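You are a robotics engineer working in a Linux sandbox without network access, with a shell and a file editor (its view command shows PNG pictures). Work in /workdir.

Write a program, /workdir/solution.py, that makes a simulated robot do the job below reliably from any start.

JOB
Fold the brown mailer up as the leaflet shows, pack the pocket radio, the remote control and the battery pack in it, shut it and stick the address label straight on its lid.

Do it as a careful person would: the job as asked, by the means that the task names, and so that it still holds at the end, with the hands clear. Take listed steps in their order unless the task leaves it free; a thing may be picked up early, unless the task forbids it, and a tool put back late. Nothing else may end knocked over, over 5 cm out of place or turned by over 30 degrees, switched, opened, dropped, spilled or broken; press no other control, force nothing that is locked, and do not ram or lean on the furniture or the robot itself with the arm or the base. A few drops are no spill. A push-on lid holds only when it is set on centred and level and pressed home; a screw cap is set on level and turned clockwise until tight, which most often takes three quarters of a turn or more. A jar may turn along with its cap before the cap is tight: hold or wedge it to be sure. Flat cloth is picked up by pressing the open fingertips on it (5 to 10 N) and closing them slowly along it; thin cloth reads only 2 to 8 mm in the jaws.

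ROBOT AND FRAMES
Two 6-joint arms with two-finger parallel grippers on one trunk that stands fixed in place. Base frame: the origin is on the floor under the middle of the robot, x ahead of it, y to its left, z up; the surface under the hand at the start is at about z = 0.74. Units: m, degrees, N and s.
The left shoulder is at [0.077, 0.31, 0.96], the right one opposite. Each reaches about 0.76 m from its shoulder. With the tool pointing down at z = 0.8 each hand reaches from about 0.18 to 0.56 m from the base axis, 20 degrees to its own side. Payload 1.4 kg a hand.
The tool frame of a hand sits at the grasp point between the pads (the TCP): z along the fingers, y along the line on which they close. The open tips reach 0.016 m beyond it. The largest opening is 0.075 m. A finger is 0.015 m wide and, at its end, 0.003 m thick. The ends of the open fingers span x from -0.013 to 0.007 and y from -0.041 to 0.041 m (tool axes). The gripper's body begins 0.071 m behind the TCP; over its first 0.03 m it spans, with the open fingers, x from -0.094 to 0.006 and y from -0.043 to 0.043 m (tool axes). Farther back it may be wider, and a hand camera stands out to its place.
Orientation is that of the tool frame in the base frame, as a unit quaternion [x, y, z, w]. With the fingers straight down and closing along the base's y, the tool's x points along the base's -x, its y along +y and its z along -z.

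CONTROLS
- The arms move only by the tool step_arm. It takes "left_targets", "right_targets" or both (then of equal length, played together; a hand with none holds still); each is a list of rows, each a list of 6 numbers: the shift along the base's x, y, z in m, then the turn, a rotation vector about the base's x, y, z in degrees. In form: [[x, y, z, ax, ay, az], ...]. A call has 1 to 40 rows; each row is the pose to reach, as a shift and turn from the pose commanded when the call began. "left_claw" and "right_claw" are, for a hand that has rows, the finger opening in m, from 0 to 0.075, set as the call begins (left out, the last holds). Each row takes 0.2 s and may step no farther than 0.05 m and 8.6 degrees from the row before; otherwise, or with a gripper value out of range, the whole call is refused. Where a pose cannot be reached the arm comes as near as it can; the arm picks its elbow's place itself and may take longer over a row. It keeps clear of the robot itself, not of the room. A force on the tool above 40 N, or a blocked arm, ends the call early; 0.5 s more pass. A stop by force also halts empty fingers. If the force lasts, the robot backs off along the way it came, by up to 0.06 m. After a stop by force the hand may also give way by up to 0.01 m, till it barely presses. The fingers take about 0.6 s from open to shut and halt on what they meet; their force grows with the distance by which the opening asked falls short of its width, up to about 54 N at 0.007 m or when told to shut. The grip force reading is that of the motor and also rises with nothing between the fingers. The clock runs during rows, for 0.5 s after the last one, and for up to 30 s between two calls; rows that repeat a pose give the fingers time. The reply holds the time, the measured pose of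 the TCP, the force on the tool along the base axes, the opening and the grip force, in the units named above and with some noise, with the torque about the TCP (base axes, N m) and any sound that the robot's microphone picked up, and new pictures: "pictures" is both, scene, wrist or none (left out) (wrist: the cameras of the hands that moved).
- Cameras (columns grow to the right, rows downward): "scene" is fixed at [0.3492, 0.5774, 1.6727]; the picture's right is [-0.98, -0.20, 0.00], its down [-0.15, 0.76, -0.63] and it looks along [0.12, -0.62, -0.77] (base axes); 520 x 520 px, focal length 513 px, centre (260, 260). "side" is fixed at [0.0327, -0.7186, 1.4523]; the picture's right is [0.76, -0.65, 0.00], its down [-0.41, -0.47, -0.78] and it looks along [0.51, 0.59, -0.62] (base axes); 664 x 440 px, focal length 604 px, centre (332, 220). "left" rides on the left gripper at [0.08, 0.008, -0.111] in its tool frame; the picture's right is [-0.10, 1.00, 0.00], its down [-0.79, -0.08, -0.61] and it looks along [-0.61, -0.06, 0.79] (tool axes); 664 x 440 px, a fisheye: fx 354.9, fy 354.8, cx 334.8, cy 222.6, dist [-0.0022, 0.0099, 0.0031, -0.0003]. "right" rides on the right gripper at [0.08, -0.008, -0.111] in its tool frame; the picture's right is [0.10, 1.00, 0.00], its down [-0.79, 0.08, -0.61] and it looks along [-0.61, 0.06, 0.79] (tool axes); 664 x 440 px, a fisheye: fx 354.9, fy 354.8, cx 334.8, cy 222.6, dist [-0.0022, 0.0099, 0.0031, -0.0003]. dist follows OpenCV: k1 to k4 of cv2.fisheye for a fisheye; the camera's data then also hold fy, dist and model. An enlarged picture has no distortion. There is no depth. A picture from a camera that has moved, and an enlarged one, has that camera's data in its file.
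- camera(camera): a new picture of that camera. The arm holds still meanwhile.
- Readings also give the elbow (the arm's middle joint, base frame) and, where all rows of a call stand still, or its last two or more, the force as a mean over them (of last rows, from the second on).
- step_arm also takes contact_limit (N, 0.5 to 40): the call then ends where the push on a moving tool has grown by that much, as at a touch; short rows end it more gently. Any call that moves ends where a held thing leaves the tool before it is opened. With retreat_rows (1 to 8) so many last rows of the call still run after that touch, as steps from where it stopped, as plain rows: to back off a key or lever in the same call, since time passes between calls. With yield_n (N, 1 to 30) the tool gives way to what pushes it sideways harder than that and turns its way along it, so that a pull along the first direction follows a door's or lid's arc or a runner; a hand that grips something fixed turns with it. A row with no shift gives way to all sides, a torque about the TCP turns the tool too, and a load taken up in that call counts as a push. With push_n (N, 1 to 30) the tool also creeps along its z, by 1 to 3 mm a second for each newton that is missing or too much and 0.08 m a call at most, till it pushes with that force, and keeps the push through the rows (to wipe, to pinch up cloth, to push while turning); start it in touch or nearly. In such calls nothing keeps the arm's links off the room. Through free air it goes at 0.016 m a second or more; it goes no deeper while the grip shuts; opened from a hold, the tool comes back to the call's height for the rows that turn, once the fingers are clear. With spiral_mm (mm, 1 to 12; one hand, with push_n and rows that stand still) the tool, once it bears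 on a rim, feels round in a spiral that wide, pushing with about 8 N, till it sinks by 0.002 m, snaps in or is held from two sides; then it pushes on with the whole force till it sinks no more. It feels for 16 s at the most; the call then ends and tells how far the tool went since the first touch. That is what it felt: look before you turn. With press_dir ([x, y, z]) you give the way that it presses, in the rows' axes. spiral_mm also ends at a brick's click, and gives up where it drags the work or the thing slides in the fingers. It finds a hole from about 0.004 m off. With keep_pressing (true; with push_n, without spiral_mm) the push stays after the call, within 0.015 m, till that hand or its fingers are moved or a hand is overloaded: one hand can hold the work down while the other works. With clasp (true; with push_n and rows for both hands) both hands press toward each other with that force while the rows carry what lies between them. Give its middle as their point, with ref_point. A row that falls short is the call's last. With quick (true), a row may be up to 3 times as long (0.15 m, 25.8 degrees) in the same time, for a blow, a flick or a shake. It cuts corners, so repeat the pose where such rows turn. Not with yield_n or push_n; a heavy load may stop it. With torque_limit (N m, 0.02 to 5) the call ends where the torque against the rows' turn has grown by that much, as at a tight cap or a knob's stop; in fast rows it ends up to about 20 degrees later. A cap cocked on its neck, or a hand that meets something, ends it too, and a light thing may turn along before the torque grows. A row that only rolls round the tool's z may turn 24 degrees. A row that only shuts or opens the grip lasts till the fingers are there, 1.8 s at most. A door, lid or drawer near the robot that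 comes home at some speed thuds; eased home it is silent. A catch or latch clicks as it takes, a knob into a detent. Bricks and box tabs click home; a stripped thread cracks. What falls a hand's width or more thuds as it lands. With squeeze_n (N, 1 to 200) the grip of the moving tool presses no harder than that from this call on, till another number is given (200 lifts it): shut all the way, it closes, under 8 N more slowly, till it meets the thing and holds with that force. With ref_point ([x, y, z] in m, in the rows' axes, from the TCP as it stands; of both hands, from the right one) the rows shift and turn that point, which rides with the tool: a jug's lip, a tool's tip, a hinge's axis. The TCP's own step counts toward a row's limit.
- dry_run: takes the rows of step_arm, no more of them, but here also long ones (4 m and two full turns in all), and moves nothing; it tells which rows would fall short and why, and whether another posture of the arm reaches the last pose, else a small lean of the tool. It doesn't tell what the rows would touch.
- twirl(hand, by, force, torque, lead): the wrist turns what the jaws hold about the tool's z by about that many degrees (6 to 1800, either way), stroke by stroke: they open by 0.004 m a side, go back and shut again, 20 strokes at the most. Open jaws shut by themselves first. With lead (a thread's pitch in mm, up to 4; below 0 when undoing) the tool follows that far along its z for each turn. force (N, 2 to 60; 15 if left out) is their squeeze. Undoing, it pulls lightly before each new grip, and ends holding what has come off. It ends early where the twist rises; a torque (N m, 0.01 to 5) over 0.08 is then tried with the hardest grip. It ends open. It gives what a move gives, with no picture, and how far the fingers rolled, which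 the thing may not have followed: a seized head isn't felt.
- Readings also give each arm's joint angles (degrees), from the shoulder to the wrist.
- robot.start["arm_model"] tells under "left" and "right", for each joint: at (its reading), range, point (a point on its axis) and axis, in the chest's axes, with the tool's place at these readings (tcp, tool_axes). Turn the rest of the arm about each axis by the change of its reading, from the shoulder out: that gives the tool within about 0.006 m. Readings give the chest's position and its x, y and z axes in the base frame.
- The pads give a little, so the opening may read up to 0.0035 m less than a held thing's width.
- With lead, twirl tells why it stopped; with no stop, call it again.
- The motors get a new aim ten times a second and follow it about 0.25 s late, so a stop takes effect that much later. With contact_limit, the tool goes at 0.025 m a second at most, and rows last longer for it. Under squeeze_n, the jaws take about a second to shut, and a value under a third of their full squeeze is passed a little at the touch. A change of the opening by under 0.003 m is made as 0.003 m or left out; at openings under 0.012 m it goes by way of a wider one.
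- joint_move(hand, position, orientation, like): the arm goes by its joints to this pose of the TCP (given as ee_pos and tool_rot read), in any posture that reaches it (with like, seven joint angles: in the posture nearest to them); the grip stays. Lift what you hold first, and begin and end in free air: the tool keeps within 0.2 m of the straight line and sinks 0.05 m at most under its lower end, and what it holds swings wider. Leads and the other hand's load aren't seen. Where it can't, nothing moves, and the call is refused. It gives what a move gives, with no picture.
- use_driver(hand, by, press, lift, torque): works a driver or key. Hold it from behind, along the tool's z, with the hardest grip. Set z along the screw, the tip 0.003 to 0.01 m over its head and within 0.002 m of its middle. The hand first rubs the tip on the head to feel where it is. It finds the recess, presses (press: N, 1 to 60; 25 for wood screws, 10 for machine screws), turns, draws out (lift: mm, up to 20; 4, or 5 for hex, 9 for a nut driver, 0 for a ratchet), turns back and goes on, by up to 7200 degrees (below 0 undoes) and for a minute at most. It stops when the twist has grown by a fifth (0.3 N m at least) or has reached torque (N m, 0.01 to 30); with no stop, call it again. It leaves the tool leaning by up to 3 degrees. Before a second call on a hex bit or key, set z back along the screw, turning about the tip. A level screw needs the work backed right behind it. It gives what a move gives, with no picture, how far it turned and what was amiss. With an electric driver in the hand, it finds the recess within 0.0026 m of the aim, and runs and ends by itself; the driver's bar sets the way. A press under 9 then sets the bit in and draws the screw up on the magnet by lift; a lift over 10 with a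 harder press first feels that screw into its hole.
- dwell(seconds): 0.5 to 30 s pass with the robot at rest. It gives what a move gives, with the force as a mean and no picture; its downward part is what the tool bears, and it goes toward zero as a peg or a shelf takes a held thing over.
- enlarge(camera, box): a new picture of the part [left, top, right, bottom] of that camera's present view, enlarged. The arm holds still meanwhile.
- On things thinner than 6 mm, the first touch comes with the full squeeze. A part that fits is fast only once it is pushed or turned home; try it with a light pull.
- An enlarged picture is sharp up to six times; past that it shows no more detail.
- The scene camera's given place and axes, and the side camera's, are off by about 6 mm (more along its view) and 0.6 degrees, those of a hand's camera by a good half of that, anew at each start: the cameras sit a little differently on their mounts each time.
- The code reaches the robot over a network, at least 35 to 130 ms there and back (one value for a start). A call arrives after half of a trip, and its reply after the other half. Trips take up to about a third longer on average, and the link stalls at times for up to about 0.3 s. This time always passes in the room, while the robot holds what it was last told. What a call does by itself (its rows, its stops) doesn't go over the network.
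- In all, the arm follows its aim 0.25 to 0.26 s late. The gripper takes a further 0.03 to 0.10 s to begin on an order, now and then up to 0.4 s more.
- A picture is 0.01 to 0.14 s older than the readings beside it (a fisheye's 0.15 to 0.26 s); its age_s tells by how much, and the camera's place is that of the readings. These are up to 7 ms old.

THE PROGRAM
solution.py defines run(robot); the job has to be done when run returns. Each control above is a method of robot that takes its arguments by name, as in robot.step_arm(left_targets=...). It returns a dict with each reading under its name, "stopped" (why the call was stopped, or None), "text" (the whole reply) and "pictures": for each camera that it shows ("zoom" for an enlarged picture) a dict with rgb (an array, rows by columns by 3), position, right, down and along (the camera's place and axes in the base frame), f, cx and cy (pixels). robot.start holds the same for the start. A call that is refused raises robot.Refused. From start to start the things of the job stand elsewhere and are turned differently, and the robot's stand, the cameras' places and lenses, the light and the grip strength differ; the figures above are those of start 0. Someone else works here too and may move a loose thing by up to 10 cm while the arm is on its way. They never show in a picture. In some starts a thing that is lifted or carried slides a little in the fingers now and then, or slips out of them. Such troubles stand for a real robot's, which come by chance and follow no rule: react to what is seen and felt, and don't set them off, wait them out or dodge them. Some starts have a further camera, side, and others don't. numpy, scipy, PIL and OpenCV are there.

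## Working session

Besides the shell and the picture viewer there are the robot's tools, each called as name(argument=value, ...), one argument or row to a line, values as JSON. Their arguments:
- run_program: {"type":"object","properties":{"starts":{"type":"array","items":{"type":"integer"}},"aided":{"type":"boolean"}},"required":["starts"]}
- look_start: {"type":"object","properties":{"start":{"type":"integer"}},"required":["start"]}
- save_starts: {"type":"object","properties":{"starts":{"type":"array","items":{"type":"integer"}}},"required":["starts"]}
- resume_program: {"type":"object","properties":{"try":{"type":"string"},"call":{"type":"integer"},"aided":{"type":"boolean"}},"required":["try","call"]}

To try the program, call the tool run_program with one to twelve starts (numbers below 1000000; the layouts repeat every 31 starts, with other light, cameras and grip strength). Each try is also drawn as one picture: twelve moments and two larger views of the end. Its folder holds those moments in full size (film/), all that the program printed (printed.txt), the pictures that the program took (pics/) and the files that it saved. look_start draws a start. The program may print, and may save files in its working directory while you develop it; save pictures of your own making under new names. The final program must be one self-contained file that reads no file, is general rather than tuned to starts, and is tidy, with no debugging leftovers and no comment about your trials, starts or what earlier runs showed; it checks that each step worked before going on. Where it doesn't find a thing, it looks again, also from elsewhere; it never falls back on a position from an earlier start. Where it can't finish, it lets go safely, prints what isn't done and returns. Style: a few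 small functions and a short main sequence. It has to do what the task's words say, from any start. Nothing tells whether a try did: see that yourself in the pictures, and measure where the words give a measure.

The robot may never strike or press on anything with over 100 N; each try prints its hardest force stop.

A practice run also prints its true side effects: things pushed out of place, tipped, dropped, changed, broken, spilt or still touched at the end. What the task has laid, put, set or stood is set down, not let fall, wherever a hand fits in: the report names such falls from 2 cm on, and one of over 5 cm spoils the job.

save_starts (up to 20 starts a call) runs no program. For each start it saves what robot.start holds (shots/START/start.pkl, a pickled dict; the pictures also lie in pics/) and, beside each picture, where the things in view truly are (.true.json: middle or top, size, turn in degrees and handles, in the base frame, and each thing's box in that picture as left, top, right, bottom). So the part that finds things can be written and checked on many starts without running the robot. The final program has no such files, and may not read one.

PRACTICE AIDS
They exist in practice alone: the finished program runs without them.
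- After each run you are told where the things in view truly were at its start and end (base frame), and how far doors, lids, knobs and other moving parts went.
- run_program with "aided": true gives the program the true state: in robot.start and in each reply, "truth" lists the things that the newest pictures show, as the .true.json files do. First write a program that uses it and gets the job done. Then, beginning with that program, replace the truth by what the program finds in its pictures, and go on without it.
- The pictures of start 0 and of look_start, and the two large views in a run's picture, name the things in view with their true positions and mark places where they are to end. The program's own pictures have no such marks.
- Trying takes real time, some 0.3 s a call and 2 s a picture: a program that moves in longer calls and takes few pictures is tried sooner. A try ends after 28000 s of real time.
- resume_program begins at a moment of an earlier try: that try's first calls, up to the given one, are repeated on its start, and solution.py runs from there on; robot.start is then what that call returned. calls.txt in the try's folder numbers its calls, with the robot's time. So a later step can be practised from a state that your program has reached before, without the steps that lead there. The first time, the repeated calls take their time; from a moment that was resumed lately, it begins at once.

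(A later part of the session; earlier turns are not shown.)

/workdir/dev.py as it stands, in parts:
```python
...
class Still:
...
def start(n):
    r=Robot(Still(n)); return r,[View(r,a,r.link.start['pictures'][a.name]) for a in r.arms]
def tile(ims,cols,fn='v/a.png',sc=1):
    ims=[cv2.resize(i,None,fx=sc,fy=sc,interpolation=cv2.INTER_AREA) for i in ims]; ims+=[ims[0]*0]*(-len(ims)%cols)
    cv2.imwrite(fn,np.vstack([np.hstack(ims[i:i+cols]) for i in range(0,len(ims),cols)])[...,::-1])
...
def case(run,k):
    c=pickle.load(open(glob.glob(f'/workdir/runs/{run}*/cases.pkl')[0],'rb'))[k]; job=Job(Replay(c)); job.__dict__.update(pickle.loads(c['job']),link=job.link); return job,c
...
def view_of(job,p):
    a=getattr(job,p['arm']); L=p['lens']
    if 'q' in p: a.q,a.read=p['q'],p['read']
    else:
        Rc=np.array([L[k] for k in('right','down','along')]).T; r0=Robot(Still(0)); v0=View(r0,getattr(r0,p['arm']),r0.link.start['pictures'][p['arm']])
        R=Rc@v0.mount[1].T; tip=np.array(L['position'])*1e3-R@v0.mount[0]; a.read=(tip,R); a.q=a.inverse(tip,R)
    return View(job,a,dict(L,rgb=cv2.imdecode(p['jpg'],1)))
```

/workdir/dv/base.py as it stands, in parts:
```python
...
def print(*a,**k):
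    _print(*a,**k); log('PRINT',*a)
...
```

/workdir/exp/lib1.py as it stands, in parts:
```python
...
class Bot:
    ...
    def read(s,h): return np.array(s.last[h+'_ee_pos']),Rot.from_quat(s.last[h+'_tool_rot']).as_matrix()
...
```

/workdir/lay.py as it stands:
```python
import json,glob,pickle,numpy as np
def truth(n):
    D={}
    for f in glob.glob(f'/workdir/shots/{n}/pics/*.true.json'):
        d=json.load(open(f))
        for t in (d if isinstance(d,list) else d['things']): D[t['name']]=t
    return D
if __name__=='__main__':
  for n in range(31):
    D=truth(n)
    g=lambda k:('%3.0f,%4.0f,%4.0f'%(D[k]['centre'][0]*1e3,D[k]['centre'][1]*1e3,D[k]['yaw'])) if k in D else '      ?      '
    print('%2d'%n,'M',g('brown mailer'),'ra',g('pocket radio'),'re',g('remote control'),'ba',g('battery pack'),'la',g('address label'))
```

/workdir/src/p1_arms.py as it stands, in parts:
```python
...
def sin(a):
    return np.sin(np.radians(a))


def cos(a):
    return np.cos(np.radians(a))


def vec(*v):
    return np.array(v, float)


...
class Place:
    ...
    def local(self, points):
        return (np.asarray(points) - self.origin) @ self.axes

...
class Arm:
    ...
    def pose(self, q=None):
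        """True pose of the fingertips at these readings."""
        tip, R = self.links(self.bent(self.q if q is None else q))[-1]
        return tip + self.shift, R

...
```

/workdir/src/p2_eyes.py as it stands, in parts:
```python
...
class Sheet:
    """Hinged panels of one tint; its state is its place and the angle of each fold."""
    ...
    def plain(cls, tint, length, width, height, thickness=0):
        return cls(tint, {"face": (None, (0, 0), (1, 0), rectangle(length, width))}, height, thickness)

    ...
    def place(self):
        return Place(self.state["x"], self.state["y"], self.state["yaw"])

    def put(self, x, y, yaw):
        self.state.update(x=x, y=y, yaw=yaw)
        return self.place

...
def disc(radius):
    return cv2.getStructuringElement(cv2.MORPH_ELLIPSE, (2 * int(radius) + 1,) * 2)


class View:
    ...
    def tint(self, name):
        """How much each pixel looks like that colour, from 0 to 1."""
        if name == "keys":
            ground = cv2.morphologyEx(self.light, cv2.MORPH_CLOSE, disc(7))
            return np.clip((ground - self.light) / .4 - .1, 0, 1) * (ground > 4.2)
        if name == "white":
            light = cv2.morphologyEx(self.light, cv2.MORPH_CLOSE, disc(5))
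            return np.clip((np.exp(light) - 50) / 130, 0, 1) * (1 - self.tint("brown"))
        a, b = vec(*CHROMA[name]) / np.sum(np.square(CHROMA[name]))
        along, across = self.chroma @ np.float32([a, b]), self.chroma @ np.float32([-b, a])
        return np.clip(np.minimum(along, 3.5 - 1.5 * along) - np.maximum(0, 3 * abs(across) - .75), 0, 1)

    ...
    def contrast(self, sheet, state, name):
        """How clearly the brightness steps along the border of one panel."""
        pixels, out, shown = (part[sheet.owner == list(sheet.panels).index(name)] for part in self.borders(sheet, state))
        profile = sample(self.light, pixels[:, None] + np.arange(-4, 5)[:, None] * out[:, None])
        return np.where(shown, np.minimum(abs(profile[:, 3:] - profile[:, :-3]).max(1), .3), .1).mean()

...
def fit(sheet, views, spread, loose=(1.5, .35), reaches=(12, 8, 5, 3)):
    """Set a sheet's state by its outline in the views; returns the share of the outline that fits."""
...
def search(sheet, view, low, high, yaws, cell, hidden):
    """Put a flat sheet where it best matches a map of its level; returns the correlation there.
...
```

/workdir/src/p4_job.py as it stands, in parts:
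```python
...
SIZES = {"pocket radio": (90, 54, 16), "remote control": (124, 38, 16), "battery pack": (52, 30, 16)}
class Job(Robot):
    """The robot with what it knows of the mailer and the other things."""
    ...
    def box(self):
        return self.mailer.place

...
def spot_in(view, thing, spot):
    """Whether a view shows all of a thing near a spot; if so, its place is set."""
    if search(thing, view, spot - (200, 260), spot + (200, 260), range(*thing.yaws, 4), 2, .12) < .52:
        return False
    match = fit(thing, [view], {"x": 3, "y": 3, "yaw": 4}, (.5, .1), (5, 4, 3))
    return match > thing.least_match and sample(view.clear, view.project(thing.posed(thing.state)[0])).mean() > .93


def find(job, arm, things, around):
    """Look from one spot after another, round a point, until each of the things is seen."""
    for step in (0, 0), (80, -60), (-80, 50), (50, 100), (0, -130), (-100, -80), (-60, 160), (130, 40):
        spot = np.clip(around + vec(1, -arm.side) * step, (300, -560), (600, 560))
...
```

resume_program(
  try="runs/117_start14",
  call=336,
  aided=true,
)

```text
start 14: the program ran to its end; ended at 600 s after 86 calls; force stops 0; side effects: none; picture: runs/119_start14/film.png
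truly, at the start (base frame, m): brown mailer middle [0.376, -0.081, 0.741], turned -82.0 degrees; pocket radio middle [0.334, 0.216, 0.748], turned -82.0 degrees; brown mailer inside top [0.38, -0.08, 0.743], turned -82.0 degrees; remote control middle [0.462, 0.275, 0.748], turned -116.0 degrees; battery pack middle [0.545, 0.192, 0.748], turned -96.0 degrees; address label middle [0.449, -0.428, 0.815], turned -71.0 degrees; brown mailer front wall middle [0.289, -0.093, 0.741], turned to 0.0 degrees (shut 90.0, open 0.0); brown mailer right front ear middle [0.306, -0.21, 0.741], turned to -0.0 degrees (shut 90.0, open 0.0); brown mailer right outer wall middle [0.393, -0.212, 0.741], turned to -0.0 degrees (shut 90.0, open 0.0); brown mailer left front ear middle [0.274, 0.025, 0.741], turned to -0.0 degrees (shut 90.0, open 0.0); brown mailer right wall top middle [0.398, -0.249, 0.741], turned to 0.0 degrees (shut 90.0, open 0.0); brown mailer back wall middle [0.463, -0.069, 0.741], turned to -0.0 degrees (shut 90.0, open 0.0); brown mailer left outer wall middle [0.358, 0.05, 0.741], turned to -0.0 degrees (shut 90.0, open 0.0); brown mailer right back ear middle [0.477, -0.187, 0.741], turned to 0.0 degrees (shut 90.0, open 0.0); brown mailer right inner wall middle [0.403, -0.286, 0.741], turned to 0.0 degrees (shut 90.0, open 0.0); brown mailer left wall top middle [0.353, 0.087, 0.741], turned to 0.0 degrees (shut 90.0, open 0.0)
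truly, at the end (base frame, m): brown mailer middle [0.397, -0.021, 0.741], turned -65.0 degrees; pocket radio middle [0.405, -0.02, 0.751], turned -65.0 degrees; brown mailer inside top [0.401, -0.02, 0.743], turned -65.0 degrees; remote control middle [0.404, -0.024, 0.767], turned 116.0 degrees; battery pack middle [0.404, -0.021, 0.782], turned -65.0 degrees; address label middle [0.449, -0.428, 0.815], turned -71.0 degrees; brown mailer left lid wing middle [0.396, 0.102, 0.862], turned to 0.8 degrees (shut 90.0, open 0.0); brown mailer left wall top middle [0.356, 0.064, 0.81], turned to 86.1 degrees (shut 90.0, open 0.0); brown mailer right wall top middle [0.438, -0.107, 0.81], turned to 85.7 degrees (shut 90.0, open 0.0); brown mailer left outer wall middle [0.355, 0.067, 0.776], turned to 89.6 degrees (shut 90.0, open 0.0); brown mailer right front ear middle [0.41, -0.12, 0.774], turned to 89.5 degrees (shut 90.0, open 0.0); brown mailer left inner wall middle [0.358, 0.061, 0.777], turned to 93.3 degrees (shut 90.0, open 0.0); brown mailer right lid wing middle [0.493, -0.1, 0.862], turned to 0.1 degrees (shut 90.0, open 0.0); brown mailer right outer wall middle [0.439, -0.11, 0.776], turned to 89.6 degrees (shut 90.0, open 0.0); brown mailer right inner wall middle [0.436, -0.104, 0.777], turned to 93.6 degrees (shut 90.0, open 0.0); brown mailer right back ear middle [0.465, -0.094, 0.774], turned to 89.5 degrees (shut 90.0, open 0.0)
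truly, parts that move: brown mailer front wall turns from 90 (shut) to 0 (open) degrees: 0 at the start, 0 to 89.2 on the way, 89.1 at the end; brown mailer right front ear turns from 90 (shut) to 0 (open) degrees: -0 at the start, -0 to 89.5 on the way, 89.5 at the end; brown mailer right outer wall turns from 90 (shut) to 0 (open) degrees: -0 at the start, -0 to 90.3 on the way, 89.6 at the end; brown mailer left front ear turns from 90 (shut) to 0 (open) degrees: -0 at the start, -0 to 89.5 on the way, 89.5 at the end; brown mailer right wall top turns from 90 (shut) to 0 (open) degrees: 0 at the start, 0 to 86.5 on the way, 85.7 at the end; brown mailer back wall turns from 90 (shut) to 0 (open) degrees: -0 at the start, -0 to 89.3 on the way, 89 at the end; brown mailer left outer wall turns from 90 (shut) to 0 (open) degrees: -0 at the start, -0 to 89.6 on the way, 89.6 at the end; brown mailer right back ear turns from 90 (shut) to 0 (open) degrees: 0 at the start, 0 to 89.5 on the way, 89.5 at the end
all done 422 calls
```

```bash
cd /workdir; W=130 ./lg 119_start14; ./lg 119_start14 336 472 | grep 'stow' | grep -v "LOOK\|KEEP" | cut -c1-90 | head -24
```

```text
STEP 6 fix
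MARK 7 call 337 t 487.5 real 0 pics 0
STEP 7 pack
LOOK 0 #347 shift_box:1371<pack:1461 m0.91 [395. -25. -64.] > [399.3 -23.4 -63.9] err [1.3 -1.4 0.1] fr=89>89(?) ba=89>89(?) li=2>
FIND 1 1 pocket radio [337.7 217.1 -82.8] [3.7 1.1 -0.8]
KEEP 2 keep:1569<pick:1418<pack:1463
LOOK 3 #361 stow:1445<pack:1463 m0.94 [399.3 -23.4 -63.9] > [399.1 -23.6 -63.8] err [1.1 -1.6 0.2] fr=89>89(89) ba=89>89(?) li=4>4
KEEP 4 keep:1569<stow:1446<pack:1463
KEEP 5 keep:1569<stow:1455<pack:1463
LOOK 6 #372 pack:1465 m0.90 [399.1 -23.6 -63.8] > [399.1 -22.9 -64.7] err [2.1 -1.9 0.3] fr=89>89(?) ba=89>89(?) li=4>3(?) Lfrea=9
FIND 7 1 remote control [463. 274.3 -116.5] [1. -0.7 -0.5]
KEEP 8 keep:1569<pick:1418<pack:1463
LOOK 9 #386 stow:1445<pack:1463 m0.94 [399.1 -22.9 -64.7] > [398.9 -23.9 -64.8] err [1.9 -2.9 0.2] fr=89>89(89) ba=89>89(?) li=3>3
KEEP 10 keep:1569<stow:1446<pack:1463
KEEP 11 keep:1569<stow:1455<pack:1463
LOOK 12 #397 pack:1465 m0.91 [398.9 -23.9 -64.8] > [399.2 -23.6 -64.7] err [2.2 -2.6 0.3] fr=89>89(?) ba=89>89(?) li=3>4(?) Lfrea=
FIND 13 1 battery pack [549.2 191.9 -96.2] [4.2 -0.1 -0.2]
KEEP 14 keep:1569<pick:1418<pack:1463
LOOK 15 #410 stow:1445<pack:1463 m0.94 [399.2 -23.6 -64.7] > [399.2 -24.2 -64.8] err [2.2 -3.2 0.2] fr=89>89(89) ba=89>89(?) li=4>
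KEEP 16 keep:1569<stow:1446<pack:1463
KEEP 17 keep:1569<stow:1455<pack:1463
LOOK 18 #421 pack:1465 m0.90 [399.2 -24.2 -64.8] > [399.5 -23.6 -64.8] err [2.5 -2.6 0.2] fr=89>89(?) ba=89>89(?) li=3>4(?) Lfrea=
MARK 8 call 422 t 600.1 real 78 pics 23
PRINT all done 422 calls
 #357 t515 stow:1441 L[-290 130 40]>[-293 130 39] o53.5 f[0 0 0] s3 
 #358 t516 stow:1442 L[-290 130 40]>[-292 128 37] o53.5 f[0 -1 3] s3 
 #359 t517 stow:1443 L[-260 40 40]>[-259 40 40] o53.5 f[0 1 -1] s4 
 #360 t518 stow:1444 L[-232 -3 45]>[-234 -5 44] o53.5 f[0 1 0] s3 
 #363 t522 stow:1448 L[0 3 80]>[0 2 79] o53.5 f[1 1 -1] s4 
 #364 t523 stow:1451 L[0 6 29]>[0 6 27] o53.5 f[1 1 -1] s1 
 #365 t524 stow:1452 L[0 6 14]>[0 6 13] o53.5 f[1 1 -2] s1 
 #366 t526 stow:1453 L[0 6 14]>[0 6 13] o60.2 f[1 1 -2] s3 
 #367 t528 stow:1454 L[-10 -10 115]>[-13 -10 112] o60.5 f[0 0 1] s3 
 #369 t530 stow:1456 L[-150 -30 130]>[-148 -29 132] o60.5 f[1 0 -2] s5 
 #382 t548 stow:1441 L[-290 184 40]>[-289 184 39] o37.2 f[0 0 0] s6 
 #383 t551 stow:1442 L[-290 130 40]>[-289 129 39] o37.2 f[0 0 0] s3 
 #384 t552 stow:1443 L[-260 40 40]>[-259 39 39] o37.2 f[0 1 0] s3 
 #385 t553 stow:1444 L[-232 -3 45]>[-233 -4 45] o37.2 f[0 0 0] s3 
 #388 t556 stow:1448 L[0 3 80]>[1 3 80] o37.2 f[0 0 -1] s5 
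 #389 t558 stow:1451 L[0 6 41]>[-1 7 42] o37.2 f[1 0 -2] s1 
 #390 t559 stow:1452 L[0 6 26]>[0 7 27] o37.2 f[1 0 -2] s1 
 #391 t561 stow:1453 L[0 6 26]>[0 7 27] o44.2 f[0 0 -1] s1 
 #392 t563 stow:1454 L[-10 -10 115]>[-10 -9 114] o44.2 f[0 0 1] s3 
 #394 t564 stow:1456 L[-150 -30 130]>[-147 -30 132] o44.2 f[0 0 -2] s4 
 #406 t581 stow:1441 L[-290 220 40]>[-289 220 37] o29.4 f[0 0 1] s5 
 #407 t583 stow:1442 L[-290 130 40]>[-289 130 38] o29.4 f[0 0 2] s5 
 #408 t584 stow:1443 L[-260 40 40]>[-259 38 39] o29.4 f[0 1 -1] s3 
 #409 t585 stow:1444 L[-232 -3 45]>[-233 -6 42] o29.4 f[-1 0 3] s2 
```

```bash
cd /workdir; cat > /tmp/v.py <<'E'
import sys; sys.path.insert(0,'/workdir')
from dev import *
ims=[]
for k in (2,4,5,8,10,11,14,16,17):
    job,c=case('119_start14',k); ims.append(cv2.imdecode(c['seen'][0]['jpg'],1))
tile(ims,3,sc=.7)
E
python3 /tmp/v.py
```

```text
(no output)
```

View /workdir/v/a.png

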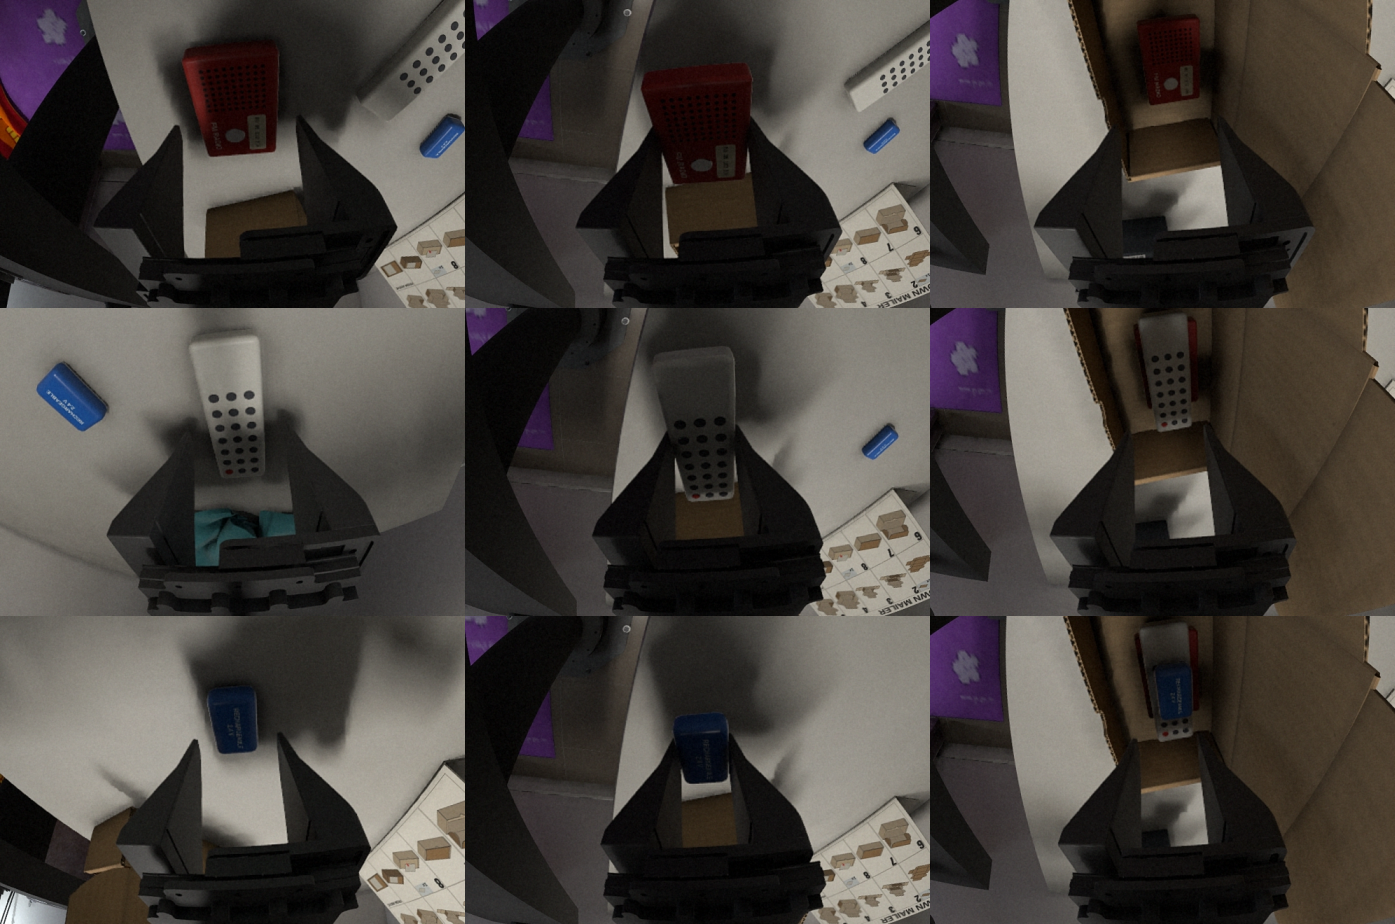

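```bash
cd /workdir; python3 - <<'E'
s=open('src/p2_eyes.py').read()
s=s.replace('''            ground = cv2.morphologyEx(self.light, cv2.MORPH_CLOSE, disc(7))
            return np.clip((ground - self.light) / .4 - .1, 0, 1) * (ground > 4.2)''','''            ground = cv2.morphologyEx(self.light, cv2.MORPH_CLOSE, disc(9))
            return np.clip((ground - self.light) / .4 - .1, 0, 1) * (ground > 3.7) * (1 - cv2.dilate(self.tint("red"), disc(3)))''')
open('src/p2_eyes.py','w').write(s)
E
cat > /tmp/v.py <<'E'
import sys; sys.path.insert(0,'/workdir')
from dev import *
names=list(SIZES)
for j,(k,k2) in enumerate(((2,5),(8,11),(14,17))):
    n=names[j]
    for d in ((0,0,0),(4,-4,3),(0,20,0),(20,0,0),(30,50,20)):
        job,c=case('119_start14',k); t=job.items[n]; job.left.opening=SIZES[n][1]+18; v=view_of(job,c['seen'][0]); p=t.place.pose; t.put(*(p+d))
        m=fit(t,[v],{'x':3,'y':3,'yaw':3},(.5,.1),(12,6,4)); T=c['truth'][n]
        print(n[:6],d,'m%.2f'%m,t.place.pose-p,t.place.pose-vec(*np.array(T['centre'][:2])*1e3,T['yaw']))
    for n2 in names:
        job,c=case('119_start14',k2); t=Job(Still(0)).items[n2]; job.left.opening=SIZES[n][1]+6; v=view_of(job,c['seen'][0]); t.height+=3+16*j
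        t0=time.time(); s=search(t,v,job.box.pose[:2]-130,job.box.pose[:2]+130,range(-180,180,4),2,.12); m=fit(t,[v],{'x':3,'y':3,'yaw':4},(.5,.1),(5,4,3))
        print('  in box after',n[:6],n2[:6],'s%.2f m%.2f'%(s,m),job.box.local(t.place.origin),round(t.state['yaw']),'%.1f'%(time.time()-t0))
for run in ('114_start14','114_start0'):
    job,c=case(run,0)
    for n,t in job.items.items():
        v=view_of(job,c['seen'][-1]); s=search(t,v,vec(270,30),vec(670,550),range(-180,180,4),2,.12); print(run,n[:6],'%.2f'%s,t.place.pose)
E
python3 /tmp/v.py
```

```text
pocket (0, 0, 0) m0.41 [-2.32 -2.49 -0.56] [ 1.41 -1.43 -1.38]
pocket (4, -4, 3) m0.39 [-0.4  -2.39  1.48] [ 3.33 -1.33  0.66]
pocket (0, 20, 0) m0.46 [-3.85  6.49  0.11] [-0.12  7.56 -0.7 ]
pocket (20, 0, 0) m0.27 [12.45 -0.43 -0.74] [16.18  0.63 -1.56]
pocket (30, 50, 20) m0.00 [30. 50. 20.] [33.73 51.06 19.18]
  in box after pocket pocket s0.70 m0.69 [2.65 7.02 0.  ] 115 0.4
  in box after pocket remote s0.15 m0.08 [ -0.53 -68.41   0.  ] -64 0.5
  in box after pocket batter s0.26 m0.00 [98.87 65.03  0.  ] 120 0.3
remote (0, 0, 0) m0.74 [ 0.61 -1.57  0.31] [ 1.63 -2.28 -0.19]
remote (4, -4, 3) m0.76 [ 0.73 -1.8   0.49] [ 1.76 -2.52 -0.01]
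remote (0, 20, 0) m0.48 [ 1.75 24.46  0.28] [ 2.78 23.74 -0.22]
remote (20, 0, 0) m0.34 [24.3  -0.01 -0.36] [25.33 -0.72 -0.86]
remote (30, 50, 20) m0.09 [30.8  51.44 18.66] [31.83 50.73 18.16]
  in box after remote pocket s0.28 m0.34 [-7.45 53.32  0.  ] 116 0.3
  in box after remote remote s0.76 m0.85 [1.79 4.7  0.  ] 115 0.4
  in box after remote batter s0.26 m0.00 [88.37 46.81  0.  ] 120 0.3
batter (0, 0, 0) m0.43 [-0.17 -2.23 -0.26] [ 3.98 -2.3  -0.44]
batter (4, -4, 3) m0.45 [ 0.12 -2.55  1.44] [ 4.28 -2.62  1.26]
batter (0, 20, 0) m0.23 [-0.53 20.02 -0.43] [ 3.63 19.95 -0.61]
batter (20, 0, 0) m0.32 [17.53  0.02 -0.62] [21.68 -0.05 -0.8 ]
batter (30, 50, 20) m0.00 [30. 50. 20.] [34.16 49.93 19.82]
  in box after batter pocket s0.25 m0.36 [-19.99  49.83   0.  ] 117 0.3
  in box after batter remote s0.21 m0.16 [29.72  0.64  0.  ] -58 0.5
  in box after batter batter s0.88 m0.43 [1.33 4.48 0.  ] 115 0.3
114_start14 remote 0.66 [480. 312.  64.]
114_start14 pocket 0.79 [336. 218.  96.]
114_start14 batter 0.25 [442. 428.   4.]
114_start0 remote 0.75 [488. 272.  92.]
114_start0 pocket 0.22 [638. 106. 128.]
114_start0 batter 0.89 [598. 224. 104.]
```

```bash
cd /workdir; python3 - <<'E'
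s=open('src/p4_job.py').read()
s=s.replace('''    match = fit(thing, [view], {"x": 3, "y": 3, "yaw": 4}, (.5, .1), (5, 4, 3))
    return match >''','''    match = fit(thing, [view], {"x": 3, "y": 3, "yaw": 4}, (.5, .1), (5, 4, 3))
    if thing.tint == "keys":
        body, (x, y, yaw) = Sheet.plain(None, 122, 36, 15), thing.place.pose
        flipped = dict(x=x - 30 * cos(yaw), y=y - 30 * sin(yaw), yaw=yaw + 180)
        if view.contrast(body, thing.state | flipped | {"face": 0}, "face") > view.contrast(body, thing.state | {"face": 0}, "face") + .02:
            thing.put(**flipped)
    return match >''')
open('src/p4_job.py','w').write(s)
E
cat > /tmp/v.py <<'E'
import sys; sys.path.insert(0,'/workdir')
from dev import *
n='remote control'; body=Sheet.plain(None,122,36,15)
def test(v,t,tag):
    x,y,yaw=t.place.pose; f=dict(x=x-30*cos(yaw),y=y-30*sin(yaw),yaw=yaw+180,face=0)
    return '%s %.2f/%.2f'%(tag,v.contrast(body,t.state|{'face':0},'face'),v.contrast(body,f,'face'))
for run,k in (('114_start14',0),('114_start0',0),('119_start14',7)):
    job,c=case(run,k); t=job.items[n]
    for p in c['seen']:
        v=view_of(job,p); print(run,spot_in(v,t,vec(470,290)),t.place.pose,test(v,t,''))
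out=[]
for N in range(33):
    r,V=start(N); t=Job(Still(N)).items[n]; D=truth(N)[n]
    if spot_in(V[0],t,vec(470,290)): out.append(test(V[0],t,'%d e%.0f'%(N,np.linalg.norm(t.place.pose[:2]-np.array(D['centre'][:2])*1e3))))
print(' | '.join(out))
E
python3 /tmp/v.py
```

```text
114_start14 True [ 462.42  273.87 -116.68]  0.25/0.17
114_start14 False [ 464.13  275.65 -116.7 ]  0.21/0.16
114_start14 False [ 461.07  274.06 -116.07]  0.21/0.16
114_start0 True [485.37 241.59 -89.99]  0.23/0.16
114_start0 True [488.89 242.06 -89.76]  0.25/0.18
119_start14 True [ 463.12  274.29 -116.44]  0.26/0.18
4 e29 0.22/0.16 | 16 e19 0.23/0.16 | 18 e22 0.25/0.21 | 19 e2 0.27/0.17 | 23 e4 0.27/0.17 | 24 e6 0.27/0.17 | 26 e7 0.26/0.17 | 28 e22 0.25/0.17 | 29 e9 0.25/0.17
```

```bash
cd /workdir; grep -n "^def pick_label\|^def put_label" exp/s4.py | tr '\n' ' '; sed -n 57,63p exp/s4.py | cut -c1-230; awk '/^def pick_label/{s=""} {s=s"\n"$0} END{print s}' exp/s4.py | cut -c1-240; cat exp/e48.py | cut -c1-260
```

```text
64:def pick_label(b,roll=68,pitch=20): 72:def pick_label(b,roll=68,pitch=20): 87:def pick_label(b,roll=75,pitch=20): 96:def pick_label(b,roll=82,pitch=10): 105:def pick_label(b,roll=75,pitch=0,X=-42): 115:def pick_label(b,roll=72,pitch=20,X=-42): 124:def put_label(b,roll=60,pitch=20,X=-22): 131:def pick_label(b,roll=72,pitch=20,X=-42): 141:def pick_label(b,roll=72,pitch=20,X=42): 152:def put_label(b,roll=60,pitch=20,X=62): def lab(b,tag,P):
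    o=''
    for c in ('scene','side'):
        for t in zoom(b,c,P,.11).get('truth',[]):
            if 'label' in t['name']: o=o+' %s %s %s yaw %s tilt %s %s'%(t['name'][:5],np.round(b.M.T@(t['centre']-b.c)*1e3),t['size'],t['yaw'],t['tilt'],t.get('foot_top_z'))
    print(tag,np.round(tip(b,'right')),force(b,'right'),b.last['right_opening'],o)
def HL(roll,pitch): R=rv([roll,0,0])@frame((0,0,-1),(0,1,0))@rv([0,pitch,0]); return dict(z=R[:,2],y=R[:,1])

def pick_label(b,roll=72,pitch=20,X=42):
    b.c=np.array([.449,-.428,.815]); b.M=rv([0,0,-71]); W=b.W; H=HL(roll,pitch)
    def P(a=0,z=0,r=roll,d=21,x0=20):
        T=rv([0,-a,0]); R=T@frame(**HL(r,pitch)); return W(T@[X-x0,-13-d*sd(r),d*cd(r)]+[x0,0,z],z=R[:,2],y=R[:,1])
    b.go(right=[W((-20,-60,110),**HL(40,20)),W((X,-55,40),**H),W((X,-55,6),**H)],right_claw=.026)
    b.go(right=[P()],step=.008)
    b.go(right=[P()],right_claw=0,squeeze_n=200,hold=4); lab(b,'shut',b.c)
    for a,z in ((10,0),(20,2),(25,10),(25,20),(25,35),(15,55),(0,80)):
        b.go(right=[P(a,z)],step=.004,turn=4,hold=2); lab(b,(a,z),b.c+[0,0,.02])
        if np.linalg.norm(force(b,'right'))>8: return False
    b.r.camera(camera='right'); return True
def put_label(b,roll=60,pitch=20,X=62):
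    W=b.W; P=lambda z,r=roll,Y=-32:W((X,Y,70+z),**HL(r,pitch))
    b.ang=dict(TRAY,lid=90,flap=88,wingL=88,wingR=88)
    b.go(right=[P(90)],step=.02,hold=4); lab(b,'over',b.P(20,0,130)); b.r.camera(camera='right')
    for z in (60,45,30,18,8,4):
        b.go(right=[P(z)],step=.004,hold=2); lab(b,z,b.P(20,0,80))
    b.r.camera(camera='right')
FROM='104'
def full(b):
    for c in ('scene','side'):
        for t in zoom(b,c,b.P(20,0,70),.09).get('truth',[]):
            if 'address' in t['name']: print({k:v for k,v in t.items() if k!='box'})
def run(robot):
    b=start14(robot); b.c=np.array([.402,-.008,.74]); W=b.W; H=HL(60,20)
    b.ang=dict(TRAY,lid=90,flap=88,wingL=88,wingR=88)
    L=lambda X,Y,z,F=0:W((X,Y,z),F=(0,0,-F),z=(.55,.0,-1),y=(0,-1,0) if 0 else (-1,0,0))
    L=lambda X,Y,z,F=0:W((X,Y,z),F=(0,0,-F),**HH(-1,-35,-5))
    b.go(left=[L(-100,20,130),L(30,15,100),L(30,15,78)],left_claw=0); b.go(left=[L(30,15,69),L(30,15,69,10)],step=.004,hold=3); lab(b,'press',b.P(20,0,70))
    b.go(right=[W((62,-32,79),**H)],right_claw=.008,hold=5); lab(b,'open',b.P(20,0,70))
    for y in (-40,-48,-56,-64):
        b.go(right=[W((62,y,79),**H)],step=.004,hold=2); lab(b,y,b.P(20,0,70))
    b.go(right=[W((75,-65,110),**HL(45,20)),W((150,-40,150),**HL(25,20))],hold=2); full(b)
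    b.go(left=[L(30,15,69),L(30,15,100),L(-100,20,130)],step=.01); full(b)
```

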